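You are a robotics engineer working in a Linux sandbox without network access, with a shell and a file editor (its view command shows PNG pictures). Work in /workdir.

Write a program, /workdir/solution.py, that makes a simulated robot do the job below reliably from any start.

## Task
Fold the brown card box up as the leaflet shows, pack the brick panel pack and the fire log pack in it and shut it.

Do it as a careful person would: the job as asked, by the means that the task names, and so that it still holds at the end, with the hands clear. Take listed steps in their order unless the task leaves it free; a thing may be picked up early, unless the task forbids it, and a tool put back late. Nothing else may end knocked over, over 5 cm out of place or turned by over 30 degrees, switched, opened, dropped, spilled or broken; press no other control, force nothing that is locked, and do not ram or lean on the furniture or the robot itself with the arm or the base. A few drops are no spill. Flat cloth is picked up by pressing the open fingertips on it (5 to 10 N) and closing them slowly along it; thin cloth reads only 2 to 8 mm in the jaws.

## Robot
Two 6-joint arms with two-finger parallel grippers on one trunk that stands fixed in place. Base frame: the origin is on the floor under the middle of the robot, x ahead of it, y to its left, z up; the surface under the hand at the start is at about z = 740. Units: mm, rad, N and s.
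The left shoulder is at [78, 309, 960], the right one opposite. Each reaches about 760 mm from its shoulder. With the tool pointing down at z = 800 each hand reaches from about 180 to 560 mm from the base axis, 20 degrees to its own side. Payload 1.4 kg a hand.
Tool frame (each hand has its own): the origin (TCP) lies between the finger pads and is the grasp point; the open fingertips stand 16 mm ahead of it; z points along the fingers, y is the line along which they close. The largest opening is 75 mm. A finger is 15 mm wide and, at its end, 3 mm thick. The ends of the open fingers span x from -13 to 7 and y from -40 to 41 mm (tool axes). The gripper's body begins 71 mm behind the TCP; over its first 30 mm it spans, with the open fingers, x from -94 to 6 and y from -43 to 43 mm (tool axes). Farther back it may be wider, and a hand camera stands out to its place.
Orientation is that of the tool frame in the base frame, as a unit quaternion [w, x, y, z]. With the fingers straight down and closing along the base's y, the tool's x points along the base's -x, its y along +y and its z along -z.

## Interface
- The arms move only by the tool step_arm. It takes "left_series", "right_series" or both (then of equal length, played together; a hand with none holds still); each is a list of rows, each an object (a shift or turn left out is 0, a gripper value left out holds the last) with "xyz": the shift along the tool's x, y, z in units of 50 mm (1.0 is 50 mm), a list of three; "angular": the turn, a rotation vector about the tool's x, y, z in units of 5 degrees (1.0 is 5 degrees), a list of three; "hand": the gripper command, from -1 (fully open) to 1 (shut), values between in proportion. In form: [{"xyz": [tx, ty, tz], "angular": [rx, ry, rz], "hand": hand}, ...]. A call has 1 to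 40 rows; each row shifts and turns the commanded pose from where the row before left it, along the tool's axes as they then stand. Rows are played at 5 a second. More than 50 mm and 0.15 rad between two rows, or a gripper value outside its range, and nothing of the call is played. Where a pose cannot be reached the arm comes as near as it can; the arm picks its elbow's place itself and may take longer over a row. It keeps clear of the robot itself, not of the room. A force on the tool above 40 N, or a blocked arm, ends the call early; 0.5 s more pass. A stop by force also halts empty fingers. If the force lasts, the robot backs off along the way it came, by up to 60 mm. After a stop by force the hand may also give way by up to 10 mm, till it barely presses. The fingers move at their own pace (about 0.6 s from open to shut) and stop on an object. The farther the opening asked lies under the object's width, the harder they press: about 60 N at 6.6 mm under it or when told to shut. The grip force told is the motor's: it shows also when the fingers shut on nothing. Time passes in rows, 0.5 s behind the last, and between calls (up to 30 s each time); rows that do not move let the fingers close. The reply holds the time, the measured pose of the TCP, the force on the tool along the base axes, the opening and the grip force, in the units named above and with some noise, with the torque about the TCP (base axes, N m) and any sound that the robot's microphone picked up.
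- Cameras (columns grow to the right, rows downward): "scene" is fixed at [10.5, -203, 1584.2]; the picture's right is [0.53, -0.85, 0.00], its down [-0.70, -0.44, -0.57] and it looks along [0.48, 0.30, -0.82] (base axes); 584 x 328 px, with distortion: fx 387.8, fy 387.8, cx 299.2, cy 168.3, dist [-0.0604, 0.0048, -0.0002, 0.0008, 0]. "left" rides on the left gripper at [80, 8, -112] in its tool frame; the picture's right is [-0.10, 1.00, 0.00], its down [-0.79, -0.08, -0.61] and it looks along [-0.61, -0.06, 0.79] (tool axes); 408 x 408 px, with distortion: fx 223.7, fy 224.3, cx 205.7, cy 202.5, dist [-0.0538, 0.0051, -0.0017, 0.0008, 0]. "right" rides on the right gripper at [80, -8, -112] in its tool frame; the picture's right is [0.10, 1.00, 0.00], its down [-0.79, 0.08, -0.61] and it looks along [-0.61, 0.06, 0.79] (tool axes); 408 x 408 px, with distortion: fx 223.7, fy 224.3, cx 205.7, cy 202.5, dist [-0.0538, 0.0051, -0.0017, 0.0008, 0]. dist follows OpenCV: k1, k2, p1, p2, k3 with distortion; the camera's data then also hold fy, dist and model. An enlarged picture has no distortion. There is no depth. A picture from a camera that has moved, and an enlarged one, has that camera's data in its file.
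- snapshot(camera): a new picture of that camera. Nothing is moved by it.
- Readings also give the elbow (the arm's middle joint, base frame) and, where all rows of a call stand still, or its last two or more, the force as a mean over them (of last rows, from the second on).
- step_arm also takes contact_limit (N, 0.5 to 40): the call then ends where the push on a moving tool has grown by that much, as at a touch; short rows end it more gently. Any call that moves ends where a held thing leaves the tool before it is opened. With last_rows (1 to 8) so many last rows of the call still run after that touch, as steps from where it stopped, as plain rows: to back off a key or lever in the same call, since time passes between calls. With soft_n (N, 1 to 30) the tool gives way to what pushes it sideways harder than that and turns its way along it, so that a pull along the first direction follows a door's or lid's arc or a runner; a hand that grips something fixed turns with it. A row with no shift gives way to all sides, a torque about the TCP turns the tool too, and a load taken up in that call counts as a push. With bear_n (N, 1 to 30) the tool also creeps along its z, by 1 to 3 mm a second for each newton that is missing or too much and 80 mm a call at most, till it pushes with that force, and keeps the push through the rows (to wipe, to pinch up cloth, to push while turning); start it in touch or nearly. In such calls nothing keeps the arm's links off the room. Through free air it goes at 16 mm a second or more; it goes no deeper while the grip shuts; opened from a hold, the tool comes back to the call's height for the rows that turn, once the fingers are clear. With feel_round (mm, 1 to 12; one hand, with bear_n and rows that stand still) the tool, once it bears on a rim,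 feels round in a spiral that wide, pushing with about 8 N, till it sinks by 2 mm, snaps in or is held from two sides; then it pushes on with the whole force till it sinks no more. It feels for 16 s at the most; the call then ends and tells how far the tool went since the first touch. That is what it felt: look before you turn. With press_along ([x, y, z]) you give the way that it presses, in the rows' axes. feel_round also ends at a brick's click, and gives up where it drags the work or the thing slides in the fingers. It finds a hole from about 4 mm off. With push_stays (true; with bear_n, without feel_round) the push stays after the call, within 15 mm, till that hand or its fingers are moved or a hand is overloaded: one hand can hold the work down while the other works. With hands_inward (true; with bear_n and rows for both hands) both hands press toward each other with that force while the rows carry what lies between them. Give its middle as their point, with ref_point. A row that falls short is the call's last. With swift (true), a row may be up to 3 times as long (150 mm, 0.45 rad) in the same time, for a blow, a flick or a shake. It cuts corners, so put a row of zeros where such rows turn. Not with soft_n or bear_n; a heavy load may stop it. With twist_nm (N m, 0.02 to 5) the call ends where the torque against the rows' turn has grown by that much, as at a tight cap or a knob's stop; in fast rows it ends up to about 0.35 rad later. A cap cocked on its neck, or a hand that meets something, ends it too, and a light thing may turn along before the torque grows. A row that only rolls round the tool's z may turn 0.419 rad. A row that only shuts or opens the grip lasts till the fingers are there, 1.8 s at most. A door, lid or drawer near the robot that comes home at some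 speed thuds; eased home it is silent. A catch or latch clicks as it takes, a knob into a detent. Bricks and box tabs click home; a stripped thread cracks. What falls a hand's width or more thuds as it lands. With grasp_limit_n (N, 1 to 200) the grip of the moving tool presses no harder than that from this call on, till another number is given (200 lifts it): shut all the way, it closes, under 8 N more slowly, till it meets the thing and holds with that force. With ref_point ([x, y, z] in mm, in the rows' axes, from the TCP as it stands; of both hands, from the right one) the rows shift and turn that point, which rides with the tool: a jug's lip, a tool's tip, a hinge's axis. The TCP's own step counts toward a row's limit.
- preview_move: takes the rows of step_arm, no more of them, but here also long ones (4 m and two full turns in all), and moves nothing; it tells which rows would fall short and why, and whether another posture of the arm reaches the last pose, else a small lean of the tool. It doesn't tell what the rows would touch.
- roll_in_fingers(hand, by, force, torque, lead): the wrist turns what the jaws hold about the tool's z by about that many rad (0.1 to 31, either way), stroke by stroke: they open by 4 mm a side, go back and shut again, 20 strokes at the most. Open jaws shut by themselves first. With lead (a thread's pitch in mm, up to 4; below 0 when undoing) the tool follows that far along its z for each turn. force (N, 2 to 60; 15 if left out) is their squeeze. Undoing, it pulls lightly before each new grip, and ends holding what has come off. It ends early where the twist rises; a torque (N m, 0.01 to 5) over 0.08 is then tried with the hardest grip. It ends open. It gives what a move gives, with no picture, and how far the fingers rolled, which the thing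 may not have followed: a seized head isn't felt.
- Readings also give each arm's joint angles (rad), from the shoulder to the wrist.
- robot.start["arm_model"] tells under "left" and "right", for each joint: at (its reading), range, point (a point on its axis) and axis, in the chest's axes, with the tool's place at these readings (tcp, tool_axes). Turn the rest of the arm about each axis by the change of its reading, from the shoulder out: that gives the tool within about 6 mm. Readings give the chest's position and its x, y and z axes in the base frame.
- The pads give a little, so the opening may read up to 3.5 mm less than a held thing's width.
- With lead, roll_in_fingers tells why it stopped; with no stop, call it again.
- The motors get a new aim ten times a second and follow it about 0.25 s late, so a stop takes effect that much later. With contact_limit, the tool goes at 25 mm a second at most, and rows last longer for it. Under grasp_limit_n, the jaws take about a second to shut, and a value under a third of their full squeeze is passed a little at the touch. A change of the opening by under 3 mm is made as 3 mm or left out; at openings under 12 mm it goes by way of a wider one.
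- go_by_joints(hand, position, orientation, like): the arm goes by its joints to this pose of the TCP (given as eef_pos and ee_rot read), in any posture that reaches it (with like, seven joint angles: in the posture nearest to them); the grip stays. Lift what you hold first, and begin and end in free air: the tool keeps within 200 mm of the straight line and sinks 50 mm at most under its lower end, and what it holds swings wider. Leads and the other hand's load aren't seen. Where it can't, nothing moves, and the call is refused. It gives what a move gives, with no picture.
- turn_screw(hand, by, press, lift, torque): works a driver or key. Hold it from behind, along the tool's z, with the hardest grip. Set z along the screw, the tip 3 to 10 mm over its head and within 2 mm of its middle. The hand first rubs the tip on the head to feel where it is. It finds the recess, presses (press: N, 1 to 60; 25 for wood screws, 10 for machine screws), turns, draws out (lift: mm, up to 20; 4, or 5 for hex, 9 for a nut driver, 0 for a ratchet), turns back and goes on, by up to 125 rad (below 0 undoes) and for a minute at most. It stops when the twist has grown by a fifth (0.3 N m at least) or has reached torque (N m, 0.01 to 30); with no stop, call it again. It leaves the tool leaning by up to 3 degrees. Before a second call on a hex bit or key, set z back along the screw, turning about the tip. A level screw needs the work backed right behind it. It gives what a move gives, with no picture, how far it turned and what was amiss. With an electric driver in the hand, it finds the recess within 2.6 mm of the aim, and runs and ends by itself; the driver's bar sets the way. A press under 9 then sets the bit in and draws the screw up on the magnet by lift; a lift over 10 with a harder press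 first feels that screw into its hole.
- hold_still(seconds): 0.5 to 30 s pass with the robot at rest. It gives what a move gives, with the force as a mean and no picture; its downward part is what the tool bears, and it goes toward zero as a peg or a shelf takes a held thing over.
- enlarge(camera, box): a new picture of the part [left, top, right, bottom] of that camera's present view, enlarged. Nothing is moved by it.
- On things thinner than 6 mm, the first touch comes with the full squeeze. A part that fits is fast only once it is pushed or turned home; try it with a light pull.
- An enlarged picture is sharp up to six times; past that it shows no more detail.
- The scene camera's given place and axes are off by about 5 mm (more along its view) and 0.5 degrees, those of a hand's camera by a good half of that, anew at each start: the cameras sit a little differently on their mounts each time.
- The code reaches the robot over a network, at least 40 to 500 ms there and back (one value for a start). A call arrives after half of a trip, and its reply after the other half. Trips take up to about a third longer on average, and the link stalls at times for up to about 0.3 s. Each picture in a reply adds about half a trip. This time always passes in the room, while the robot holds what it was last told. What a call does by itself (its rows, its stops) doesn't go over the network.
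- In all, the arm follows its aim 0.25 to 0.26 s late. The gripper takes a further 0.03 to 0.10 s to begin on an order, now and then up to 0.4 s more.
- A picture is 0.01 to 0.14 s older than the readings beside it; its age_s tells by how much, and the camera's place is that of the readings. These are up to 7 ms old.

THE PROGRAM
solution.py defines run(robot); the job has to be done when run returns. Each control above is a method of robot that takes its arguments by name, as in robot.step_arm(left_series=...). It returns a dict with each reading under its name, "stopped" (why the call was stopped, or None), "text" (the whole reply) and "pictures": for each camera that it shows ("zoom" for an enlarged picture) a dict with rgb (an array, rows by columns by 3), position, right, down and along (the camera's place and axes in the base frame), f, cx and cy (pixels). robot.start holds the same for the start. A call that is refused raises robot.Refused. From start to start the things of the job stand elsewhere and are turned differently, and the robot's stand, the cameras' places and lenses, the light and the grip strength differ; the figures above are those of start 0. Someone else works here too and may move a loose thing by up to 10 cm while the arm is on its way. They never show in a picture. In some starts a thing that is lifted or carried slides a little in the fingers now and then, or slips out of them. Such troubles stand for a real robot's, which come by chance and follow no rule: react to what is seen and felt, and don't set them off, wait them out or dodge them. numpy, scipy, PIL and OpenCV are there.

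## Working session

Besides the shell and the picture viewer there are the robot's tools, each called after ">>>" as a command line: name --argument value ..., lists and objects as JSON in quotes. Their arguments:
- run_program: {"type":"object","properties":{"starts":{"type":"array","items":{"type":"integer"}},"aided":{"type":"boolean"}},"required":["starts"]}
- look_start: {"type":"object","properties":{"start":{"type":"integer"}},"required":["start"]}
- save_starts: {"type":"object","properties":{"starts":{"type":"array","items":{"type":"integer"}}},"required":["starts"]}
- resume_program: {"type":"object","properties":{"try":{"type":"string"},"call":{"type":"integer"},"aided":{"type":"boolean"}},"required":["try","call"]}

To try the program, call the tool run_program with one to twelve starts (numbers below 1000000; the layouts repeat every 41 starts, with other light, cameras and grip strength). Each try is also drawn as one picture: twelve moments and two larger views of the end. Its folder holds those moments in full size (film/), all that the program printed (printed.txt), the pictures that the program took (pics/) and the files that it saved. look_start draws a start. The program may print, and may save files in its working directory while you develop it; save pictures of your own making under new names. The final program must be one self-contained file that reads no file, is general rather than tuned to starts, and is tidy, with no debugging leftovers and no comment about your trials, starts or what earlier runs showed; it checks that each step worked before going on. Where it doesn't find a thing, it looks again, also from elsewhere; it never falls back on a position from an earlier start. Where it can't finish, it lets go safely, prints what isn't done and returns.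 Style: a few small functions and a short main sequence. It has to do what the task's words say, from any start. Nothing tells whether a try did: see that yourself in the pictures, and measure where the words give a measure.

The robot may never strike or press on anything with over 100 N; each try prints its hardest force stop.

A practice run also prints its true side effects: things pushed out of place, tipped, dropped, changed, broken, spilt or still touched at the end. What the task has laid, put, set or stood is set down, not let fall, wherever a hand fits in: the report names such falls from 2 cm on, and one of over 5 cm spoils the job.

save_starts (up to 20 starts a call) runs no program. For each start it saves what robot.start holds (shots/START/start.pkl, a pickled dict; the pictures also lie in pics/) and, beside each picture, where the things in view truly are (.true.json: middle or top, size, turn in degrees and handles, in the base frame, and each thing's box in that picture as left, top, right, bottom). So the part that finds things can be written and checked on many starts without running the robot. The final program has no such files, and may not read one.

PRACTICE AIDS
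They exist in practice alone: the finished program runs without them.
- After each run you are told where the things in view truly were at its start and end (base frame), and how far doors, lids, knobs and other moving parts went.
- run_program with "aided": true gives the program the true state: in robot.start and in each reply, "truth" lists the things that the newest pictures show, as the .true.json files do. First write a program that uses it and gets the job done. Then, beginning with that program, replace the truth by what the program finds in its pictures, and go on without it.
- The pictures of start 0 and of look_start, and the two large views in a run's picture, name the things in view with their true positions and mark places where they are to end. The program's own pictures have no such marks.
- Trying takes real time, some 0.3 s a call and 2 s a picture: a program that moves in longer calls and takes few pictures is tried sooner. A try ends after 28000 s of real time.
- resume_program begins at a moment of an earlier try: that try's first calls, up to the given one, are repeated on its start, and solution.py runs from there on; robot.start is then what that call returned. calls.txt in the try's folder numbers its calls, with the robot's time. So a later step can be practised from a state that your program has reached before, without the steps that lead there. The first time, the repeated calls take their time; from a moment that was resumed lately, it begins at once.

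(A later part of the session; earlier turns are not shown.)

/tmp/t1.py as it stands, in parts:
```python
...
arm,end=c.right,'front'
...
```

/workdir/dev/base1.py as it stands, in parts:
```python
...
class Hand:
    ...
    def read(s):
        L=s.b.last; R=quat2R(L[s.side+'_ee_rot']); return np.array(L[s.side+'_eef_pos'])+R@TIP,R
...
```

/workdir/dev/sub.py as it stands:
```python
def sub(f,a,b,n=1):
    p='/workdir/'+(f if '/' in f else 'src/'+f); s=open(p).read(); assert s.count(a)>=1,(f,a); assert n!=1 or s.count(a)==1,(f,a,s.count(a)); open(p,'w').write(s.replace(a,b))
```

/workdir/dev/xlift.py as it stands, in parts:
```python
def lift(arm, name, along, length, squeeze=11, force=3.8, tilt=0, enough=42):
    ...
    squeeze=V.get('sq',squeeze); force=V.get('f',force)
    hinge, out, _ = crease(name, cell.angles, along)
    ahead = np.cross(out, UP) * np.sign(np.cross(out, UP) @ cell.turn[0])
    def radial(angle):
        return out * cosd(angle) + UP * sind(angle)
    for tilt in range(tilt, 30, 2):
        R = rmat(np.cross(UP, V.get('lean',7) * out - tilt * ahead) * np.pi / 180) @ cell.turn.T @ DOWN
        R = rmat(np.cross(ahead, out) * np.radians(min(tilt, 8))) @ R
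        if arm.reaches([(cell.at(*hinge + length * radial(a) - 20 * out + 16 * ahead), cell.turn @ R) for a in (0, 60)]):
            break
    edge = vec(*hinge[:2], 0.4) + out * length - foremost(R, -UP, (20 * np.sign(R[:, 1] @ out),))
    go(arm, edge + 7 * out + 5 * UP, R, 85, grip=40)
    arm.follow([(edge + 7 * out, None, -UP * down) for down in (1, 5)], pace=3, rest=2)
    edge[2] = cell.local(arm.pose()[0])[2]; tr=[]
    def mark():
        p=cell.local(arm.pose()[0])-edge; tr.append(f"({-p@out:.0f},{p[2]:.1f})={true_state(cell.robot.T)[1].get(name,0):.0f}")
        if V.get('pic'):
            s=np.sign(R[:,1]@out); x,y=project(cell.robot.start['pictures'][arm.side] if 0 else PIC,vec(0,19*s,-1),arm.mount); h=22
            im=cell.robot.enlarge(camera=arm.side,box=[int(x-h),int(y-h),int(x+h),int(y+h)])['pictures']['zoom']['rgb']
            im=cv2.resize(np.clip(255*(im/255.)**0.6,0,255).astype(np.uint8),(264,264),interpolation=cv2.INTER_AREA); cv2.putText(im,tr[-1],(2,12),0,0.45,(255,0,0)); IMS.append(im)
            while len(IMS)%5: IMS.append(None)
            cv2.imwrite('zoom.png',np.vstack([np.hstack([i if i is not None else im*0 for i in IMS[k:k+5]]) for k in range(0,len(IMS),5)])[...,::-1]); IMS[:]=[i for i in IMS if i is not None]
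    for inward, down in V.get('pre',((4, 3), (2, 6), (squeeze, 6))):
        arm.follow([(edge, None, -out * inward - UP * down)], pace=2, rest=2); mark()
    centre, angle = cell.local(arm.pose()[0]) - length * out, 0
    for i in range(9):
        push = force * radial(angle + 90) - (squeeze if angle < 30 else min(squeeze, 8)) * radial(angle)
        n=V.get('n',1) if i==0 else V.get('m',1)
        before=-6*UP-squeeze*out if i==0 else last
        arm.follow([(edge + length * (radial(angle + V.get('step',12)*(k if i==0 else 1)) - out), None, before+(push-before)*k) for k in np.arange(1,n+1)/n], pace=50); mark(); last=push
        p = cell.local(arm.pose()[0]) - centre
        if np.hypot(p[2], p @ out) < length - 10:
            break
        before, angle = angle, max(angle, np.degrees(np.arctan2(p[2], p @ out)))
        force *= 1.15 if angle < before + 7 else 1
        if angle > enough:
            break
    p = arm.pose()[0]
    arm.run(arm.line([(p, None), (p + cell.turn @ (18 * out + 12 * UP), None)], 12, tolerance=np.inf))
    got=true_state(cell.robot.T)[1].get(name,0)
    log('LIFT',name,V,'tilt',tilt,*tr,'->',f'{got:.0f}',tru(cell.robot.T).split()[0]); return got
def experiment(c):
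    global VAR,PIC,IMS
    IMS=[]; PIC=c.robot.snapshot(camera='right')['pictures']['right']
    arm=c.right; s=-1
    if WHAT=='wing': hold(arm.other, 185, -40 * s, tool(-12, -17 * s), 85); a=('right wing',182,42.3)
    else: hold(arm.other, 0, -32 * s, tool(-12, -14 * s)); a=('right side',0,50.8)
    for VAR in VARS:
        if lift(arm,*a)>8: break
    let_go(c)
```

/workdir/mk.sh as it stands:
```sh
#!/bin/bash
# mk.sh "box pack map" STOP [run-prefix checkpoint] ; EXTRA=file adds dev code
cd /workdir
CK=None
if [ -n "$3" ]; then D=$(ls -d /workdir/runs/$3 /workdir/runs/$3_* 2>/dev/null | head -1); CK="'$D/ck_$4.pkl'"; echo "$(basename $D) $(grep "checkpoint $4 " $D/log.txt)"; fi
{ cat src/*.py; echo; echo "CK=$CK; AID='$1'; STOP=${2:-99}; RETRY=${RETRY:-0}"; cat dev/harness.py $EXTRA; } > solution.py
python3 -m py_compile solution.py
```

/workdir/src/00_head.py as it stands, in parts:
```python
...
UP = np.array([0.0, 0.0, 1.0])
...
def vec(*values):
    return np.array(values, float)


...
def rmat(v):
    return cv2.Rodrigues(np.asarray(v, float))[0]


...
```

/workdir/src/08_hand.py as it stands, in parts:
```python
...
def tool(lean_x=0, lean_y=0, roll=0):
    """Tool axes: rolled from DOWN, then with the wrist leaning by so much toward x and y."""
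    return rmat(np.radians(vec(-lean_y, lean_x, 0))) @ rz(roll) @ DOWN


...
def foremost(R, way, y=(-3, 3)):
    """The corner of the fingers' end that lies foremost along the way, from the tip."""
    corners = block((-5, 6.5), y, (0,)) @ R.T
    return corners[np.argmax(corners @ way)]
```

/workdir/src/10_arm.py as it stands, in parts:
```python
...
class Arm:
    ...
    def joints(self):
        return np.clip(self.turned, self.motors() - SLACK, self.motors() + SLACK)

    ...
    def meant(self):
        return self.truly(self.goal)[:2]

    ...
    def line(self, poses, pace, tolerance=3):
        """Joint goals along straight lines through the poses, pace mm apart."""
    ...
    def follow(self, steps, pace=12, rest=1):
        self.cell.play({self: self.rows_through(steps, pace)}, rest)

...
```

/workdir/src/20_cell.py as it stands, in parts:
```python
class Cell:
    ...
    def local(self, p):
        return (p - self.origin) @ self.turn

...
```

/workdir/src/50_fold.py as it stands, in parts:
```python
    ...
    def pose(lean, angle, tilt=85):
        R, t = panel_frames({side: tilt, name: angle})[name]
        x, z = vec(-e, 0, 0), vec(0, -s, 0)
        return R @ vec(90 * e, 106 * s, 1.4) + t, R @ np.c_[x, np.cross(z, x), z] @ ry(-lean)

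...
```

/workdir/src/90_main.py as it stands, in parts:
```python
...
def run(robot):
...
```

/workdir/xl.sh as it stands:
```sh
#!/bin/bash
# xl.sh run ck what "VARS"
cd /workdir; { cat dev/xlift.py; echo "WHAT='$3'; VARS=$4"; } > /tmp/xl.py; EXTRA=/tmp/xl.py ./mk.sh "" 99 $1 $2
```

>>> resume_program --try "090_start1" --call 627 --aided true

```text
start 1: the program ran to its end; ended at 1275 s after 41 calls; force stops 0; side effects: order box back is still touched; picture: runs/091_start1/film.png
truly, at the start (base frame, mm): brown card box middle [319.0, 97.0, 741.0], turned -76.0 degrees; brick panel pack middle [478.0, -90.0, 748.0], turned 90.0 degrees; brown card box inside top [321.0, 98.0, 743.0], turned -76.0 degrees; fire log pack middle [566.0, -95.0, 748.0], turned 38.0 degrees; brown card box left side middle [295.0, 197.0, 741.0], turned to -0.0 degrees (shut 90.0, open 0.0); brown card box left back ear middle [381.0, 218.0, 741.0], turned to 0.0 degrees (shut 90.0, open 0.0); brown card box back wall middle [406.0, 119.0, 741.0], turned to -0.0 degrees (shut 90.0, open 0.0); brown card box left front ear middle [207.0, 175.0, 741.0], turned to -0.0 degrees (shut 90.0, open 0.0); brown card box left lid wing middle [469.0, 228.0, 741.0], turned to 0.0 degrees (shut 90.0, open 0.0); stair tread middle [434.0, -642.0, 773.0], turned -94.0 degrees; brown card box lid middle [488.0, 139.0, 741.0], turned to -0.0 degrees (shut 90.0, open 0.0); brown card box front wall middle [232.0, 76.0, 741.0], turned to -0.0 degrees (shut 90.0, open 0.0); stair tread middle [433.0, -320.0, 773.0], turned 96.0 degrees; stair floor board middle [525.0, -480.0, 771.0], turned -90.0 degrees; stair tread middle [500.0, -638.0, 773.0], turned -85.0 degrees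; brown card box wall top middle [204.0, 69.0, 741.0], turned to -0.0 degrees (shut 90.0, open 0.0)
truly, at the end (base frame, mm): brown card box middle [314.0, 79.0, 742.0], turned -90.0 degrees; brick panel pack middle [325.0, -385.0, 748.0], turned 49.0 degrees; brown card box inside top [316.0, 79.0, 743.0], turned -90.0 degrees; fire log pack middle [301.0, -278.0, 748.0], turned 20.0 degrees; brown card box right back ear middle [372.0, 31.0, 767.0], turned to 97.0 degrees (shut 90.0, open 0.0); brown card box back wall middle [404.0, 80.0, 741.0], turned to -0.0 degrees (shut 90.0, open 0.0); brown card box right lid wing middle [492.0, -11.0, 742.0], turned to 2.2 degrees (shut 90.0, open 0.0); brown card box right side middle [314.0, 3.0, 767.0], turned to 89.4 degrees (shut 90.0, open 0.0); brown card box lid middle [489.0, 80.0, 742.0], turned to 0.0 degrees (shut 90.0, open 0.0); brown card box left back ear middle [372.0, 128.0, 767.0], turned to 96.5 degrees (shut 90.0, open 0.0); brown card box left lid wing middle [491.0, 170.0, 742.0], turned to 0.7 degrees (shut 90.0, open 0.0); brown card box right front ear middle [254.0, 32.0, 767.0], turned to 89.6 degrees (shut 90.0, open 0.0); brown card box lid flap middle [568.0, 80.0, 742.0], turned to 0.4 degrees (shut 90.0, open 0.0); brown card box inner wall middle [257.0, 79.0, 767.0], turned to 88.7 degrees (shut 90.0, open 0.0); brown card box wall top middle [253.0, 79.0, 793.0], turned to 90.5 degrees (shut 90.0, open 0.0); brown card box front wall middle [250.0, 79.0, 767.0], turned to 89.4 degrees (shut 90.0, open 0.0)
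truly, parts that move: brown card box left side turns from 90 (shut) to 0 (open) degrees: -0 at the start, -0 to 147.7 on the way, 89.2 at the end; brown card box left back ear turns from 90 (shut) to 0 (open) degrees: 0 at the start, -31.5 to 161.8 on the way, 96.5 at the end; brown card box back wall turns from 90 (shut) to 0 (open) degrees: -0 at the start, -1.3 to 2 on the way, -0 at the end; brown card box left front ear turns from 90 (shut) to 0 (open) degrees: -0 at the start, -31.5 to 149.8 on the way, 89.6 at the end; brown card box left lid wing turns from 90 (shut) to 0 (open) degrees: 0 at the start, 0 to 0.7 on the way, 0.7 at the end; brown card box lid turns from 90 (shut) to 0 (open) degrees: -0 at the start, -0 to 1.1 on the way, 0 at the end; brown card box front wall turns from 90 (shut) to 0 (open) degrees: -0 at the start, -0.1 to 90.6 on the way, 89.4 at the end; brown card box wall top turns from 90 (shut) to 0 (open) degrees: -0 at the start, -0 to 98.4 on the way, 90.5 at the end
```

```bash
cd /workdir && grep LIFT runs/091*/log.txt; tail -5 runs/091*/log.txt; ls runs/091_start1 | head -30
```

```text
LIFT right wing {'lean': 7, 'f': 2.0, 'pic': 1, 'step': 8} tilt 8 (2,0.8)=0 (1,0.0)=-0 (6,2.6)=0 (6,6.6)=2 (6,7.6)=4 (7,8.6)=5 (7,9.9)=7 (7,14.7)=14 (7,13.7)=14 (9,16.5)=16 (9,16.1)=16 (100,61.8)=2 -> 2 box(317,80;1)
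LIFT right wing {'lean': 7, 'f': 2.0, 'pic': 1, 'step': 8} tilt 8 (2,0.8)=0 (1,0.0)=-0 (6,2.6)=0 (6,6.6)=2 (6,7.6)=4 (7,8.6)=5 (7,9.9)=7 (7,14.7)=14 (7,13.7)=14 (9,16.5)=16 (9,16.1)=16 (100,61.8)=2 -> 2 box(317,80;1)
calls.txt
film
film.png
log.txt
moves.txt
pics
printed.txt
solution.py
zoom.png
```

View /workdir/runs/091_start1/zoom.png

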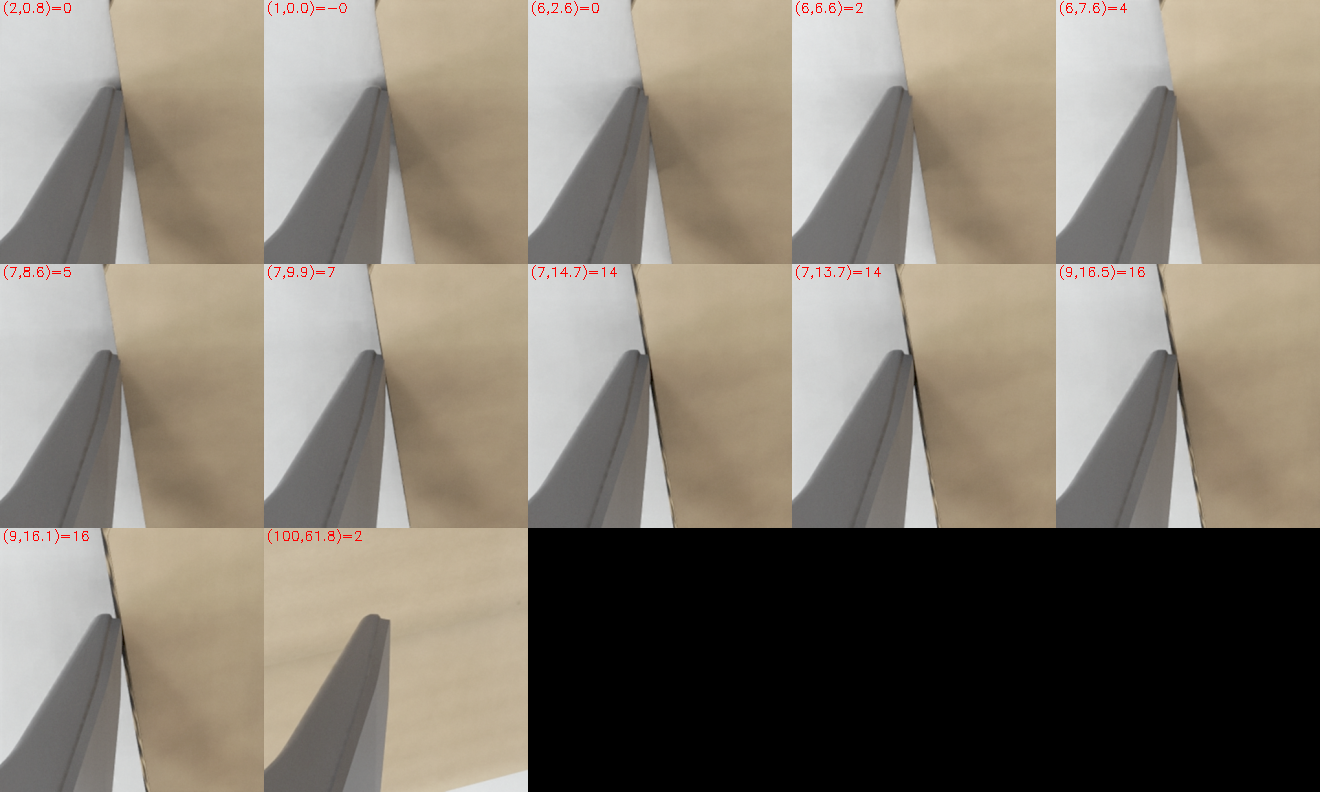

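```bash
cd /workdir && grep -h LIFT runs/08[4-9]*/log.txt | cut -c1-260; cat dev/lifts2.py
```

```text
LIFT right wing {} tilt 2 (2,0.8)=-0 (0,-0.7)=-0 (5,1.9)=0 (81,48.6)=0 -> 0 box(310,27;1)
LIFT right wing {'n': 4} tilt 2 (4,0.8)=0 (1,0.5)=-0 (7,2.5)=0 (63,37.4)=0 -> 0 box(310,27;1)
LIFT right wing {'pre': ((4, 3), (2, 6), (11, 10))} tilt 2 (4,1.2)=-0 (1,-0.5)=-0 (7,0.4)=0 (45,28.3)=0 -> 0 box(310,26;1)
LIFT right wing {'sq': 14} tilt 2 (4,1.9)=0 (3,0.6)=0 (9,2.5)=0 (84,50.1)=0 -> 0 box(311,27;2)
LIFT right wing {'lean': 14} tilt 0 (8,1.6)=0 (5,0.2)=0 (11,2.6)=0 (13,19.3)=21 (77,50.6)=4 -> 4 box(311,27;2)
LIFT right wing {'f': 2.5} tilt 2 (8,1.8)=4 (5,0.5)=4 (11,2.4)=4 (13,15.4)=20 (20,27.5)=39 (21,27.8)=42 (22,29.3)=43 (23,30.2)=46 -> 21 box(311,27;2)
LIFT right wing {'sq': 7, 'f': 2.5} tilt 2 (2,0.8)=0 (-0,0.3)=-0 (3,1.9)=0 (4,9.5)=8 (4,13.0)=13 (54,33.4)=0 -> 0 box(309,26;0)
LIFT right wing {'sq': 5, 'f': 2} tilt 2 (2,0.6)=0 (1,-0.3)=0 (2,1.5)=0 (2,6.9)=6 (3,8.1)=7 (3,9.9)=9 (38,29.8)=0 -> 0 box(309,26;0)
LIFT right wing {'f': 2.5} tilt 2 (2,0.9)=-0 (0,-0.7)=-0 (5,1.7)=0 (6,9.4)=9 (7,12.2)=13 (9,14.6)=17 (9,15.1)=18 (83,44.9)=6 -> 5 box(309,27;0)
LIFT right wing {'lean': 12, 'f': 2.5} tilt 0 (5,2.0)=5 (1,0.8)=5 (7,2.8)=5 (9,17.1)=23 (18,29.2)=44 (38,28.5)=76 -> 39 box(309,27;0)
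LIFT right wing {'lean': 20, 'f': 3.2} tilt 0 (2,2.1)=-0 (1,0.4)=-0 (4,3.0)=0 (55,40.7)=0 -> 0 box(309,26;0)
LIFT right wing {'lean': 20, 'f': 3.2} tilt 0 (2,2.1)=0 (1,-0.0)=-0 (5,4.1)=0 (71,49.6)=0 -> 0 box(310,26;1)
LIFT right wing {'lean': 20, 'f': 3.2} tilt 0 (4,2.4)=-0 (1,0.4)=-0 (6,3.1)=0 (57,38.3)=0 -> 0 box(310,26;1)
LIFT right wing {'lean': 13, 'f': 3.2} tilt 0 (1,0.6)=0 (0,-0.6)=0 (5,2.1)=0 (10,15.1)=15 (76,40.6)=4 -> 4 box(310,26;1)
LIFT right wing {'lean': 13, 'f': 3.2} tilt 0 (6,1.7)=4 (3,-0.4)=4 (8,2.8)=4 (14,22.8)=31 (52,40.4)=101 -> 50 box(310,26;1)
LIFT right side {'lean': 11, 'f': 3.0} tilt 0 (2,0.5)=-0 (0,0.0)=-0 (4,2.2)=0 (7,15.8)=14 (9,24.4)=25 (18,36.9)=42 -> 18 box(394,67;0)
LIFT right side {'lean': 11, 'f': 3.0} tilt 0 (2,1.6)=0 (0,0.7)=0 (4,2.6)=0 (8,19.6)=18 (16,34.6)=38 (61,60.6)=24 -> 24 box(397,69;-1)
import sys,re,glob
key=sys.argv[1]
for d in sorted(sum([glob.glob(f'runs/{p}*') for p in sys.argv[2:]],[])):
    L=open(d+'/moves.txt').read().split('\n'); cur=[]
    for l in L:
        w=l.split()
        if len(w)>2 and w[2].startswith('lift<'):
            m=re.search(r' ([LR])\[([^\]]*)\] e\[([^\]]*)\]',l); cur.append((w[0],m.group(1),list(map(float,m.group(2).split())),list(map(float,m.group(3).split())),w[2],l))
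        elif cur:
            kind=cur[0][1]+('W' if 'wing' in cur[0][4] else 'S' if 'side' in cur[0][4] else 'x')
            if kind==key:
                s=1 if key[0]=='R' else -1; v0=cur[0][2][1]-cur[0][3][1]+7*s
                g=lambda l:(re.findall(rf' {key}=(-?\d+)',l)+['0'])[0]
                print(d[5:].ljust(12),' '.join(f"({(c[2][1]-v0)*s:.0f},{c[2][2]:.1f})"+(f"={g(c[5])}" if i>3 else '') for i,c in enumerate(cur[:-1])))
            cur=[]
```

```bash
cd /workdir && python3 dev/lifts2.py RW 074 083 2>&1 | cut -c1-220 | head -60
```

```text
074_start0   (-8,1.0) (0,1.7) (-1,0.6) (3,2.3) (8,17.4)=18 (15,30.5)=39
074_start13  (-9,1.4) (1,3.2) (-1,1.1) (4,4.4) (10,23.2)=23 (91,54.7)=50
074_start4   (-8,1.2) (0,2.3) (-0,1.0) (3,3.1) (7,15.8)=15 (11,24.8)=28 (48,41.2)=99
074_start8   (-9,2.3) (2,2.7) (-1,1.4) (4,3.3) (7,17.7)=18 (18,35.5)=46
083_start11  (-8,0.8) (-1,2.1) (-2,0.6) (2,2.9) (8,19.0)=20 (20,36.8)=50
083_start12  (-9,2.1) (2,3.0) (-1,2.0) (6,4.7) (10,18.2)=16 (90,52.5)=2
083_start12  (-8,1.9) (1,2.6) (-0,2.0) (6,4.5) (26,41.7)=59
083_start14  (-10,0.4) (2,1.1) (-1,0.0) (5,2.6) (50,31.9)=0
083_start14  (-8,0.5) (3,1.3) (2,0.0) (7,3.2) (50,34.7)=0
083_start14  (-9,0.2) (4,1.2) (1,0.1) (8,2.5) (56,37.5)=0
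083_start14  (-8,0.5) (2,1.8) (1,0.3) (6,3.0) (69,46.9)=3
083_start14  (-9,0.7) (2,1.4) (0,-0.1) (6,3.5) (12,26.2)=32 (70,39.0)=50
083_start15  (-7,1.3) (-3,2.4) (-2,1.7) (4,4.0) (6,14.2)=13 (8,20.3)=21 (10,24.1)=28 (10,24.6)=28 (13,28.8)=36 (16,32.9)=43
083_start16  (-9,0.4) (1,1.2) (-0,0.5) (4,2.4) (7,17.6)=17 (91,50.5)=4
083_start16  (-9,0.4) (2,1.5) (0,-0.0) (5,2.5) (14,27.4)=41 (72,38.4)=55
083_start4   (-8,2.3) (2,2.9) (1,2.4) (5,4.0) (9,22.8)=21 (89,63.0)=4
083_start4   (-8,2.1) (2,3.4) (1,1.8) (5,4.5) (13,27.7)=36 (55,44.3)=110
```

```bash
cd /workdir && python3 - <<'E'
exec(open('dev/sub.py').read())
sub('dev/xlift.py',"arm.follow([(edge + length * (radial(angle + V.get('step',12)*(k if i==0 else 1)) - out), None, before+(push-before)*k) for k in np.arange(1,n+1)/n], pace=50)",
"R2=rmat(np.cross(out,UP)*np.radians(min(V.get('turn',0),angle+V.get('step',12)/2)))@R; shift=foremost(R,-UP,(20*np.sign(R[:,1]@out),)); shift=shift-R2@R.T@shift\n        arm.follow([(edge + shift + length * (radial(angle + V.get('step',12)*(k if i==0 else 1)) - out), R2, before+(push-before)*k) for k in np.arange(1,n+1)/n], pace=50)")
sub('dev/xlift.py',"p = cell.local(arm.pose()[0]) - centre\n        if np.hypot(p[2], p @ out) < length - 10:","p = cell.local(arm.pose()[0]) - centre - shift\n        if abs(np.hypot(p[2], p @ out) - length) > 10:")
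E
./xl.sh 090_start1 12 wing "[{'lean':0,'f':3.0,'pic':1}]"
```

```text
090_start1 == checkpoint 12 call 627 1223s
```

>>> resume_program --try "090_start1" --call 627 --aided true

```text
start 1: the program ran to its end; ended at 1268 s after 29 calls; force stops 0; side effects: none; picture: runs/092_start1/film.png
truly, at the start (base frame, mm): brown card box middle [319.0, 97.0, 741.0], turned -76.0 degrees; brick panel pack middle [478.0, -90.0, 748.0], turned 90.0 degrees; brown card box inside top [321.0, 98.0, 743.0], turned -76.0 degrees; fire log pack middle [566.0, -95.0, 748.0], turned 38.0 degrees; brown card box left side middle [295.0, 197.0, 741.0], turned to -0.0 degrees (shut 90.0, open 0.0); brown card box left back ear middle [381.0, 218.0, 741.0], turned to 0.0 degrees (shut 90.0, open 0.0); brown card box back wall middle [406.0, 119.0, 741.0], turned to -0.0 degrees (shut 90.0, open 0.0); brown card box left front ear middle [207.0, 175.0, 741.0], turned to -0.0 degrees (shut 90.0, open 0.0); brown card box left lid wing middle [469.0, 228.0, 741.0], turned to 0.0 degrees (shut 90.0, open 0.0); stair tread middle [434.0, -642.0, 773.0], turned -94.0 degrees; brown card box lid middle [488.0, 139.0, 741.0], turned to -0.0 degrees (shut 90.0, open 0.0); brown card box front wall middle [232.0, 76.0, 741.0], turned to -0.0 degrees (shut 90.0, open 0.0); stair tread middle [433.0, -320.0, 773.0], turned 96.0 degrees; stair floor board middle [525.0, -480.0, 771.0], turned -90.0 degrees; stair tread middle [500.0, -638.0, 773.0], turned -85.0 degrees; brown card box wall top middle [204.0, 69.0, 741.0], turned to -0.0 degrees (shut 90.0, open 0.0)
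truly, at the end (base frame, mm): brown card box middle [307.0, 80.0, 742.0], turned -91.0 degrees; brick panel pack middle [325.0, -385.0, 748.0], turned 49.0 degrees; brown card box inside top [309.0, 80.0, 743.0], turned -91.0 degrees; fire log pack middle [301.0, -278.0, 748.0], turned 20.0 degrees; brown card box left lid wing middle [487.0, 167.0, 742.0], turned to 0.7 degrees (shut 90.0, open 0.0); brown card box lid middle [481.0, 76.0, 742.0], turned to 0.0 degrees (shut 90.0, open 0.0); brown card box right lid wing middle [482.0, -15.0, 742.0], turned to 0.1 degrees (shut 90.0, open 0.0); brown card box right back ear middle [363.0, 31.0, 767.0], turned to 96.9 degrees (shut 90.0, open 0.0); brown card box back wall middle [397.0, 78.0, 742.0], turned to -0.0 degrees (shut 90.0, open 0.0); brown card box lid flap middle [561.0, 74.0, 742.0], turned to 0.4 degrees (shut 90.0, open 0.0); brown card box left back ear middle [366.0, 128.0, 767.0], turned to 96.4 degrees (shut 90.0, open 0.0); brown card box right side middle [305.0, 4.0, 767.0], turned to 89.4 degrees (shut 90.0, open 0.0); brown card box left side middle [309.0, 157.0, 767.0], turned to 89.2 degrees (shut 90.0, open 0.0); brown card box inner wall middle [250.0, 82.0, 767.0], turned to 88.7 degrees (shut 90.0, open 0.0); brown card box wall top middle [246.0, 82.0, 793.0], turned to 90.5 degrees (shut 90.0, open 0.0); brown card box front wall middle [243.0, 82.0, 767.0], turned to 89.4 degrees (shut 90.0, open 0.0)
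truly, parts that move: brown card box left side turns from 90 (shut) to 0 (open) degrees: -0 at the start, -0 to 89.2 on the way, 89.2 at the end; brown card box left back ear turns from 90 (shut) to 0 (open) degrees: 0 at the start, 0 to 96.5 on the way, 96.4 at the end; brown card box back wall turns from 90 (shut) to 0 (open) degrees: -0 at the start, -0 to -0 on the way, -0 at the end; brown card box left front ear turns from 90 (shut) to 0 (open) degrees: -0 at the start, -0 to -0 on the way, -0 at the end; brown card box left lid wing turns from 90 (shut) to 0 (open) degrees: 0 at the start, 0 to 0.7 on the way, 0.7 at the end; brown card box lid turns from 90 (shut) to 0 (open) degrees: -0 at the start, -0 to 0.2 on the way, 0 at the end; brown card box front wall turns from 90 (shut) to 0 (open) degrees: -0 at the start, -0 to 89.4 on the way, 89.4 at the end; brown card box wall top turns from 90 (shut) to 0 (open) degrees: -0 at the start, -0 to 90.5 on the way, 90.5 at the end
a move was stopped: out of reach
```

```bash
cd /workdir && cat runs/092*/log.txt | cut -c1-300
```

```text
LIFT right wing {'lean': 0, 'f': 3.0, 'pic': 1} tilt 14 (2,1.4)=0 (1,-1.2)=0 (75,14.8)=0 (94,43.7)=0 -> 0 box(315,81;0)
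  #651 1260s rise<<lambda><let_go L[175.4 38. 20.4] e[-3.8 -5.9 -109.6] w16.0 left hand out of reach, approached as far as the arm can: row 2 (row 2: the arm would meet the other arm; short by 9.0 mm and 0.0 rad)
!! a move was stopped: out of reach
```

View /workdir/runs/092_start1/zoom.png

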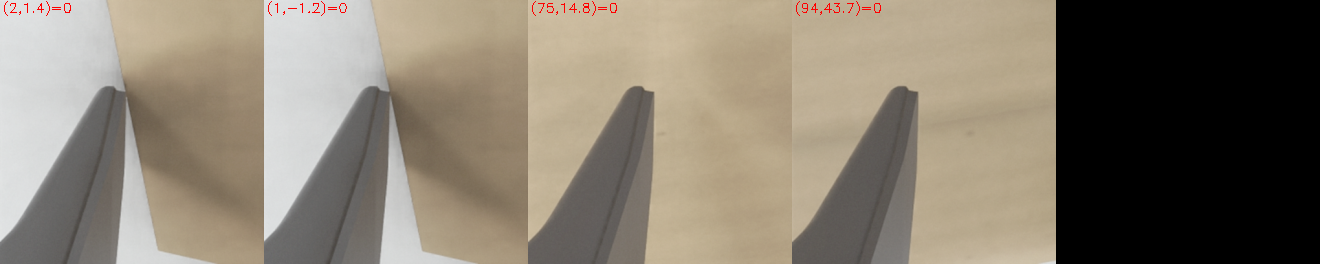

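```bash
cd /workdir && cut -c1-150 runs/092*/moves.txt | head -24; cut -c1-150 runs/091*/moves.txt | head -24
```

```text
#629 1228s travel<go<hold L[184.6 39.6 83.9] e[-0.4 -0.4 -1.1] w14.8 box(317,80;0) front=89 inner=89 LBE=96 LFE=90 LS=89 LW=1 RBE=97 RFE=90 RS=89 top=
#630 1230s go<hold L[185.3 39.6 14.] e[0.3 -0.4 2.] w0.0 box(317,80;0) front=89 inner=89 LBE=96 LFE=90 LS=89 LW=1 RBE=97 RFE=90 RS=89 top=90 
#631 1231s settle<go<hold L[185.2 39.6 11.8] e[0.2 -0.4 -0.2] w0.0 box(317,80;0) front=89 inner=89 LBE=96 LFE=90 LS=89 LW=1 RBE=97 RFE=90 RS=89 top=90
#632 1233s hold L[180.5 44. 1.2] e[-4.5 4. -3.8] w0.0 box(316,80;0) front=89 inner=89 LBE=96 LFE=90 LS=89 LW=1 RBE=97 RFE=90 RS=89 top=90 
#633 1236s travel<go<lift R[196.4 -98.4 85.] e[5.5 3.9 0.] w39.8 box(316,80;0) front=89 inner=89 LBE=96 LFE=90 LS=89 LW=1 RBE=97 RFE=90 RS=89 top=90 
#634 1238s go<lift R[190.2 -101.8 6.] e[-0.7 0.5 -1.] w39.8 box(316,80;0) front=89 inner=89 LBE=96 LFE=90 LS=89 LW=1 RBE=97 RFE=90 RS=89 top=90 
#635 1239s settle<go<lift R[191.7 -102.7 5.5] e[0.9 -0.4 -1.4] w39.8 box(316,80;0) front=89 inner=89 LBE=96 LFE=90 LS=89 LW=1 RBE=97 RFE=90 RS=89 top=
#636 1240s settle<go<lift R[193. -100.7 10.2] e[2.1 1.6 3.3] w39.8 box(316,80;0) front=89 inner=89 LBE=96 LFE=90 LS=89 LW=1 RBE=97 RFE=90 RS=89 top=90
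#637 1242s settle<go<lift R[191.8 -101.5 8.7] e[1. 0.8 1.8] w39.8 box(316,80;0) front=89 inner=89 LBE=96 LFE=90 LS=89 LW=1 RBE=97 RFE=90 RS=89 top=90 
#638 1243s settle<go<lift R[191.1 -102. 6.2] e[0.2 0.3 -0.7] w39.8 box(316,80;0) front=89 inner=89 LBE=96 LFE=90 LS=89 LW=1 RBE=97 RFE=90 RS=89 top=90
#639 1245s lift R[189.2 -102.2 2.] e[-1.7 0.1 0.1] w39.8 box(316,80;0) front=89 inner=89 LBE=96 LFE=90 LS=89 LW=1 RBE=97 RFE=90 RS=89 top=90 
#640 1247s lift R[190.4 -93.2 3.4] e[-0.4 2.1 1.4] w39.8 box(316,80;0) front=89 inner=89 LBE=96 LFE=90 LS=89 LW=1 RBE=97 RFE=90 RS=89 top=90 
#642 1248s lift R[189.4 -94.1 0.9] e[-1.5 1.2 -1.2] w40.2 box(316,80;0) front=89 inner=89 LBE=96 LFE=90 LS=89 LW=1 RBE=97 RFE=90 RS=89 top=90 
#644 1250s lift R[182. -19.9 16.8] e[-8.9 75.4 14.8] w39.8 box(316,80;0) front=89 inner=89 LBE=96 LFE=90 LS=89 LW=1 RBE=97 RFE=90 RS=89 top=90 
#646 1252s lift R[193.8 -1. 45.7] e[2.9 93.3 34.9] w39.8 box(316,80;0) front=89 inner=89 LBE=96 LFE=90 LS=89 LW=1 RBE=97 RFE=90 RS=89 top=90 
#648 1256s lift R[127.4 -85.9 7.1] e[39.6 24.4 32.1] w39.8 box(315,81;0) front=89 inner=89 LBE=96 LFE=90 LS=89 LW=1 RBE=97 RFE=90 RS=89 top=90 
#649 1258s <lambda><let_go L[181.7 41.4 5.8] e[2.4 -2.4 5.1] w0.0 box(315,81;0) front=89 inner=89 LBE=96 LFE=90 LS=89 LW=1 RBE=97 RFE=90 RS=89 top=90 
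#650 1259s <lambda><let_go L[182.2 36.2 8.8] e[2.9 -7.7 8.2] w16.0 box(314,80;-1) front=89 inner=89 LBE=96 LFE=90 LS=89 LW=1 RBE=97 RFE=90 RS=89 top=9
#651 1260s rise<<lambda><let_go L[175.4 38. 20.4] e[-3.8 -5.9 -109.6] w16.0 box(313,80;-1) front=89 inner=89 LBE=96 LFE=90 LS=89 LW=1 RBE=97 RFE=90 RS
#652 1261s start_afresh<let_go box(312,80;-1) front=89 inner=89 LBE=96 LFE=90 LS=89 LW=1 RBE=97 RFE=90 RS=89 top=90 
#653 1263s <lambda><let_go R[127.9 -86.5 12.4] e[5.1 1.9 5.6] w39.8 box(311,80;-1) front=89 inner=89 LBE=96 LFE=90 LS=89 LW=1 RBE=97 RFE=90 RS=89 top=
#654 1264s <lambda><let_go R[128.1 -86.5 12.8] e[5.3 1.9 5.9] w55.8 box(311,80;-1) front=89 inner=89 LBE=96 LFE=90 LS=89 LW=1 RBE=97 RFE=90 RS=89 top=
#655 1267s rise<<lambda><let_go R[121.5 -98. 9.9] e[20.9 10.9 15.9] w55.8 box(307,80;-1) front=89 inner=89 LBE=96 LFE=90 LS=89 LW=1 RBE=97 RFE=90 RS=8
#656 1268s start_afresh<let_go box(307,80;-1) front=89 inner=89 LBE=96 LFE=90 LS=89 LW=1 RBE=97 RFE=90 RS=89 top=90 
#629 1228s travel<go<hold L[184.6 39.6 83.9] e[-0.4 -0.4 -1.1] w14.8 box(317,80;0) front=89 inner=89 LBE=96 LFE=90 LS=89 LW=1 RBE=97 RFE=90 RS=89 top=
#630 1230s go<hold L[185.3 39.6 14.] e[0.3 -0.4 2.] w0.0 box(317,80;0) front=89 inner=89 LBE=96 LFE=90 LS=89 LW=1 RBE=97 RFE=90 RS=89 top=90 
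#631 1231s settle<go<hold L[185.2 39.6 11.8] e[0.2 -0.4 -0.2] w0.0 box(317,80;0) front=89 inner=89 LBE=96 LFE=90 LS=89 LW=1 RBE=97 RFE=90 RS=89 top=90
#632 1233s hold L[180.5 44. 1.2] e[-4.5 4. -3.8] w0.0 box(316,80;0) front=89 inner=89 LBE=96 LFE=90 LS=89 LW=1 RBE=97 RFE=90 RS=89 top=90 
#633 1236s travel<go<lift R[198. -99.1 86.1] e[7.2 3.4 1.1] w39.8 box(316,80;0) front=89 inner=89 LBE=96 LFE=90 LS=89 LW=1 RBE=97 RFE=90 RS=89 top=90 
#634 1238s go<lift R[190.5 -102.3 9.3] e[-0.3 0.2 0.6] w39.8 box(316,80;0) front=89 inner=89 LBE=96 LFE=90 LS=89 LW=1 RBE=97 RFE=90 RS=89 top=90 
#635 1240s lift R[188.7 -104. 1.4] e[-2.1 -1.5 -2.3] w39.8 box(316,80;0) front=89 inner=89 LBE=96 LFE=90 LS=89 LW=1 RBE=97 RFE=90 RS=89 top=90 
#636 1242s lift R[189.4 -93.7 2.2] e[-1.3 1.8 0.8] w40.2 box(316,80;0) front=89 inner=89 LBE=96 LFE=90 LS=89 LW=1 RBE=97 RFE=90 RS=89 top=90 
#638 1243s lift R[190.1 -94.6 1.4] e[-0.7 0.9 0.] w39.8 box(316,80;0) front=89 inner=89 LBE=96 LFE=90 LS=89 LW=1 RBE=97 RFE=90 RS=89 top=90 
#640 1245s lift R[189.7 -89.9 4.] e[-1.1 5.6 2.6] w40.6 box(316,80;0) front=89 inner=89 LBE=96 LFE=90 LS=89 LW=1 RBE=97 RFE=90 RS=89 top=90 
#642 1247s lift R[191. -89.1 8.1] e[0.2 6. 0.7] w41.0 box(316,80;0) front=89 inner=89 LBE=96 LFE=90 LS=89 LW=1 RBE=97 RFE=90 RS=89 RW=2 top=90 
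#644 1248s lift R[190.8 -89.2 9.] e[0. 5.2 -2.3] w41.0 box(316,80;0) front=89 inner=89 LBE=96 LFE=90 LS=89 LW=1 RBE=97 RFE=90 RS=89 RW=4 top=90 
#646 1249s lift R[191.2 -88.9 10.] e[0.4 5.1 -2.2] w41.0 box(317,80;0) front=89 inner=89 LBE=96 LFE=90 LS=89 LW=1 RBE=97 RFE=90 RS=89 RW=5 top=90 
#648 1251s lift R[191.4 -88.8 11.3] e[0.6 5. -2.] w40.6 box(317,80;0) front=89 inner=89 LBE=96 LFE=90 LS=89 LW=1 RBE=97 RFE=90 RS=89 RW=7 top=90 
#650 1252s lift R[191.5 -88. 16.2] e[0.7 5.4 1.7] w41.0 box(317,80;0) front=89 inner=89 LBE=96 LFE=90 LS=89 LW=1 RBE=97 RFE=90 RS=89 RW=14 top=90 
#652 1254s lift R[191.2 -88.2 15.1] e[0.4 3.4 -3.9] w41.0 box(317,80;0) front=89 inner=89 LBE=96 LFE=90 LS=89 LW=1 RBE=97 RFE=90 RS=89 RW=14 top=90 
#654 1255s lift R[191.7 -86.7 17.9] e[0.9 4.9 -1.2] w41.0 box(317,80;1) front=89 inner=89 LBE=96 LFE=90 LS=89 LW=1 RBE=97 RFE=90 RS=89 RW=16 top=90 
#656 1256s lift R[191.4 -86.4 17.5] e[0.6 4.3 -3.5] w41.0 box(317,80;1) front=89 inner=89 LBE=96 LFE=90 LS=89 LW=1 RBE=97 RFE=90 RS=89 RW=16 top=90 
#658 1258s lift R[186.7 4.1 63.2] e[-4.1 94.8 42.2] w39.8 box(317,80;1) front=89 inner=89 LBE=96 LFE=90 LS=89 LW=1 RBE=97 RFE=90 RS=89 RW=2 top=90 
#660 1262s lift R[106.5 -81.4 7.3] e[16.9 9.8 6.1] w39.8 box(317,80;1) front=89 inner=89 LBE=96 LFE=90 LS=89 LW=1 RBE=97 RFE=90 RS=89 RW=2 top=90 
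#661 1264s <lambda><let_go L[183.5 43.3 6.1] e[3.4 -2.3 5.4] w0.0 box(317,80;1) front=89 inner=89 LBE=96 LFE=90 LS=89 LW=1 RBE=97 RFE=90 RS=89 RW=2 to
#662 1265s <lambda><let_go L[184.7 38.7 8.7] e[4.6 -6.9 8.] w16.0 box(317,80;1) front=89 inner=89 LBE=96 LFE=90 LS=89 LW=1 RBE=97 RFE=90 RS=89 RW=2 to
#663 1268s rise<<lambda><let_go L[176.3 40.9 127.8] e[-3.8 -4.7 -2.1] w16.0 box(317,80;1) front=89 inner=89 LBE=96 LFE=90 LS=89 LW=1 RBE=97 RFE=90 RS=
#664 1269s start_afresh<let_go box(317,80;1) front=89 inner=89 LBE=96 LFE=90 LS=89 LW=1 RBE=97 RFE=90 RS=89 RW=2 top=90 
```

```bash
cd /workdir && python3 - <<'E'
s=open('dev/xlift.py').read()
s=s.replace("(20 * np.sign","(V.get('op',40)/2 * np.sign").replace("(20*np.sign","(V.get('op',40)/2*np.sign").replace("grip=40","grip=V.get('op',40)").replace("vec(0,19*s,-1)","vec(0,(V.get('op',40)/2-1)*s,-1)").replace("- 20 * out + 16","- V.get('op',40)/2 * out + 16")
s=s.replace("    p = arm.pose()[0]\n    arm.run(arm.line([(p, None), (p + cell.turn @ (18 * out + 12 * UP), None)], 12, tolerance=np.inf))","    p = arm.pose()[0]; arm.goal=arm.joints(); p=arm.meant()[0]\n    arm.run(arm.line([(p + cell.turn @ (18 * out + 12 * UP), None)], 12, tolerance=np.inf))")
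open('dev/xlift.py','w').write(s)
E
./xl.sh 090_start1 12 wing "[{'lean':7,'op':70,'f':3.0,'pic':1}]"
```

```text
090_start1 == checkpoint 12 call 627 1223s
```

>>> resume_program --try "090_start1" --call 627 --aided true

```text
start 1: the program ran to its end; ended at 1260 s after 25 calls; force stops 0; side effects: none; picture: runs/093_start1/film.png
truly, at the start (base frame, mm): brown card box middle [319.0, 97.0, 741.0], turned -76.0 degrees; brick panel pack middle [478.0, -90.0, 748.0], turned 90.0 degrees; brown card box inside top [321.0, 98.0, 743.0], turned -76.0 degrees; fire log pack middle [566.0, -95.0, 748.0], turned 38.0 degrees; brown card box left side middle [295.0, 197.0, 741.0], turned to -0.0 degrees (shut 90.0, open 0.0); brown card box left back ear middle [381.0, 218.0, 741.0], turned to 0.0 degrees (shut 90.0, open 0.0); brown card box back wall middle [406.0, 119.0, 741.0], turned to -0.0 degrees (shut 90.0, open 0.0); brown card box left front ear middle [207.0, 175.0, 741.0], turned to -0.0 degrees (shut 90.0, open 0.0); brown card box left lid wing middle [469.0, 228.0, 741.0], turned to 0.0 degrees (shut 90.0, open 0.0); stair tread middle [434.0, -642.0, 773.0], turned -94.0 degrees; brown card box lid middle [488.0, 139.0, 741.0], turned to -0.0 degrees (shut 90.0, open 0.0); brown card box front wall middle [232.0, 76.0, 741.0], turned to -0.0 degrees (shut 90.0, open 0.0); stair tread middle [433.0, -320.0, 773.0], turned 96.0 degrees; stair floor board middle [525.0, -480.0, 771.0], turned -90.0 degrees; stair tread middle [500.0, -638.0, 773.0], turned -85.0 degrees; brown card box wall top middle [204.0, 69.0, 741.0], turned to -0.0 degrees (shut 90.0, open 0.0)
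truly, at the end (base frame, mm): brown card box middle [318.0, 80.0, 742.0], turned -89.0 degrees; brick panel pack middle [325.0, -385.0, 748.0], turned 49.0 degrees; brown card box inside top [320.0, 80.0, 743.0], turned -89.0 degrees; fire log pack middle [301.0, -278.0, 748.0], turned 20.0 degrees; brown card box lid middle [492.0, 83.0, 742.0], turned to 0.0 degrees (shut 90.0, open 0.0); brown card box left lid wing middle [493.0, 174.0, 742.0], turned to 0.7 degrees (shut 90.0, open 0.0); brown card box right lid wing middle [497.0, -8.0, 742.0], turned to 0.2 degrees (shut 90.0, open 0.0); brown card box lid flap middle [572.0, 84.0, 742.0], turned to 0.4 degrees (shut 90.0, open 0.0); brown card box left back ear middle [375.0, 130.0, 767.0], turned to 96.5 degrees (shut 90.0, open 0.0); brown card box back wall middle [408.0, 82.0, 742.0], turned to -0.0 degrees (shut 90.0, open 0.0); brown card box right back ear middle [376.0, 33.0, 767.0], turned to 97.0 degrees (shut 90.0, open 0.0); brown card box left side middle [317.0, 157.0, 767.0], turned to 89.2 degrees (shut 90.0, open 0.0); brown card box right side middle [319.0, 3.0, 767.0], turned to 89.4 degrees (shut 90.0, open 0.0); brown card box wall top middle [257.0, 79.0, 793.0], turned to 90.5 degrees (shut 90.0, open 0.0); brown card box inner wall middle [261.0, 79.0, 767.0], turned to 88.7 degrees (shut 90.0, open 0.0); brass tie rod middle [455.0, -208.0, 836.0], turned 90.0 degrees
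truly, parts that move: brown card box left side turns from 90 (shut) to 0 (open) degrees: -0 at the start, -0 to 89.2 on the way, 89.2 at the end; brown card box left back ear turns from 90 (shut) to 0 (open) degrees: 0 at the start, 0 to 96.5 on the way, 96.5 at the end; brown card box back wall turns from 90 (shut) to 0 (open) degrees: -0 at the start, -0.1 to -0 on the way, -0 at the end; brown card box left front ear turns from 90 (shut) to 0 (open) degrees: -0 at the start, -0 to -0 on the way, -0 at the end; brown card box left lid wing turns from 90 (shut) to 0 (open) degrees: 0 at the start, 0 to 0.7 on the way, 0.7 at the end; brown card box lid turns from 90 (shut) to 0 (open) degrees: -0 at the start, -0 to 0.2 on the way, 0 at the end; brown card box front wall turns from 90 (shut) to 0 (open) degrees: -0 at the start, -0 to 89.4 on the way, 89.4 at the end; brown card box wall top turns from 90 (shut) to 0 (open) degrees: -0 at the start, -0 to 90.5 on the way, 90.5 at the end
```

```bash
cd /workdir && cat runs/093*/log.txt | cut -c1-300
```

```text
LIFT right wing {'lean': 7, 'op': 70, 'f': 3.0, 'pic': 1} tilt 10 (3,1.4)=0 (0,-0.2)=-0 (5,2.2)=0 (79,47.8)=0 -> 0 box(317,79;1)
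```

View /workdir/runs/093_start1/zoom.png

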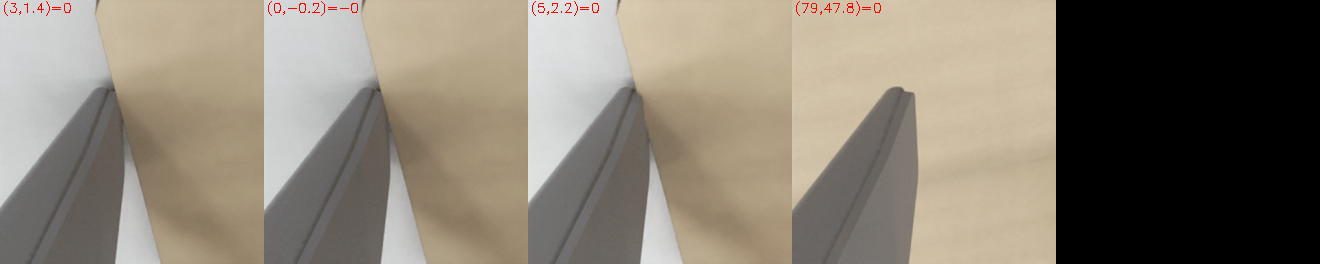

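```bash
cd /workdir && python3 - <<'E'
s=open('dev/xlift.py').read()
s=s.replace("tool(-12, -17 * s), 85); a=","tool(-12, -17 * s), 85, VARS[0].get('hold',20)); a=").replace("tool(-12, -14 * s)); a=","tool(-12, -14 * s), 75, VARS[0].get('hold',20)); a=")
s=s.replace("before=-6*UP-squeeze*out if i==0 else last","before=-down*UP-inward*out if i==0 else last").replace("(squeeze if angle < 30 else min(squeeze, 8))","(squeeze if angle < V.get('till',30) else min(squeeze, 8))")
open('dev/xlift.py','w').write(s)
E
./xl.sh 090_start1 12 wing "[{'lean':8,'op':50,'f':2.0,'step':8,'sq':17,'pre':((4,3),(8,8),(13,12),(17,14)),'n':4,'hold':28,'pic':1}]"
```

```text
090_start1 == checkpoint 12 call 627 1223s
```

>>> resume_program --try "090_start1" --call 627 --aided true

```text
start 1: the program ran to its end; ended at 1264 s after 28 calls; force stops 0; side effects: none; picture: runs/094_start1/film.png
truly, at the start (base frame, mm): brown card box middle [319.0, 97.0, 741.0], turned -76.0 degrees; brick panel pack middle [478.0, -90.0, 748.0], turned 90.0 degrees; brown card box inside top [321.0, 98.0, 743.0], turned -76.0 degrees; fire log pack middle [566.0, -95.0, 748.0], turned 38.0 degrees; brown card box left side middle [295.0, 197.0, 741.0], turned to -0.0 degrees (shut 90.0, open 0.0); brown card box left back ear middle [381.0, 218.0, 741.0], turned to 0.0 degrees (shut 90.0, open 0.0); brown card box back wall middle [406.0, 119.0, 741.0], turned to -0.0 degrees (shut 90.0, open 0.0); brown card box left front ear middle [207.0, 175.0, 741.0], turned to -0.0 degrees (shut 90.0, open 0.0); brown card box left lid wing middle [469.0, 228.0, 741.0], turned to 0.0 degrees (shut 90.0, open 0.0); stair tread middle [434.0, -642.0, 773.0], turned -94.0 degrees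; brown card box lid middle [488.0, 139.0, 741.0], turned to -0.0 degrees (shut 90.0, open 0.0); brown card box front wall middle [232.0, 76.0, 741.0], turned to -0.0 degrees (shut 90.0, open 0.0); stair tread middle [433.0, -320.0, 773.0], turned 96.0 degrees; stair floor board middle [525.0, -480.0, 771.0], turned -90.0 degrees; stair tread middle [500.0, -638.0, 773.0], turned -85.0 degrees; brown card box wall top middle [204.0, 69.0, 741.0], turned to -0.0 degrees (shut 90.0, open 0.0)
truly, at the end (base frame, mm): brown card box middle [319.0, 88.0, 742.0], turned -88.0 degrees; brick panel pack middle [325.0, -385.0, 748.0], turned 49.0 degrees; brown card box inside top [320.0, 88.0, 743.0], turned -88.0 degrees; fire log pack middle [301.0, -278.0, 748.0], turned 20.0 degrees; brown card box lid middle [493.0, 94.0, 741.0], turned to 0.0 degrees (shut 90.0, open 0.0); brown card box lid flap middle [573.0, 97.0, 742.0], turned to 0.1 degrees (shut 90.0, open 0.0); brown card box right lid wing middle [499.0, 3.0, 742.0], turned to 0.1 degrees (shut 90.0, open 0.0); brown card box back wall middle [408.0, 91.0, 742.0], turned to -0.0 degrees (shut 90.0, open 0.0); brown card box left lid wing middle [493.0, 185.0, 742.0], turned to 0.7 degrees (shut 90.0, open 0.0); brown card box right back ear middle [377.0, 41.0, 767.0], turned to 97.0 degrees (shut 90.0, open 0.0); brown card box left back ear middle [374.0, 138.0, 767.0], turned to 96.4 degrees (shut 90.0, open 0.0); brown card box left side middle [316.0, 165.0, 767.0], turned to 89.2 degrees (shut 90.0, open 0.0); brown card box right side middle [321.0, 11.0, 767.0], turned to 89.4 degrees (shut 90.0, open 0.0); brown card box wall top middle [258.0, 86.0, 793.0], turned to 90.5 degrees (shut 90.0,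 open 0.0); brown card box inner wall middle [261.0, 86.0, 767.0], turned to 88.7 degrees (shut 90.0, open 0.0); brown card box front wall middle [254.0, 86.0, 767.0], turned to 89.4 degrees (shut 90.0, open 0.0)
truly, parts that move: brown card box left side turns from 90 (shut) to 0 (open) degrees: -0 at the start, -0 to 89.2 on the way, 89.2 at the end; brown card box left back ear turns from 90 (shut) to 0 (open) degrees: 0 at the start, 0 to 96.5 on the way, 96.4 at the end; brown card box back wall turns from 90 (shut) to 0 (open) degrees: -0 at the start, -0.1 to -0 on the way, -0 at the end; brown card box left front ear turns from 90 (shut) to 0 (open) degrees: -0 at the start, -0 to -0 on the way, -0 at the end; brown card box left lid wing turns from 90 (shut) to 0 (open) degrees: 0 at the start, 0 to 0.7 on the way, 0.7 at the end; brown card box lid turns from 90 (shut) to 0 (open) degrees: -0 at the start, -0 to 0.2 on the way, 0 at the end; brown card box front wall turns from 90 (shut) to 0 (open) degrees: -0 at the start, -0 to 89.4 on the way, 89.4 at the end; brown card box wall top turns from 90 (shut) to 0 (open) degrees: -0 at the start, -0 to 90.5 on the way, 90.5 at the end
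it found no way there; nothing moved
it found no way there; nothing moved
```

```bash
cd /workdir && cat runs/094*/log.txt | cut -c1-400
```

```text
  #647 1252s lift R[191.9 -78.2 13.1] e[0.5 12. 5.1] w51.9 right hand out of reach, approached as far as the arm can: row 4 (row 4: the arm would meet the other arm; short by 9.0 mm and 0.017 rad)
    raise Failed('a move was stopped: ' + (stop or 'out of reach'))
<run_path>.Failed: a move was stopped: out of reach

 > end #647 box(317,82;1) front=89 inner=89 LBE=96 LFE=90 LS=89 LW=1 RBE=97 RFE=90 RS=89 RW=10 top=90
!! it found no way there; nothing moved
!! it found no way there; nothing moved
```

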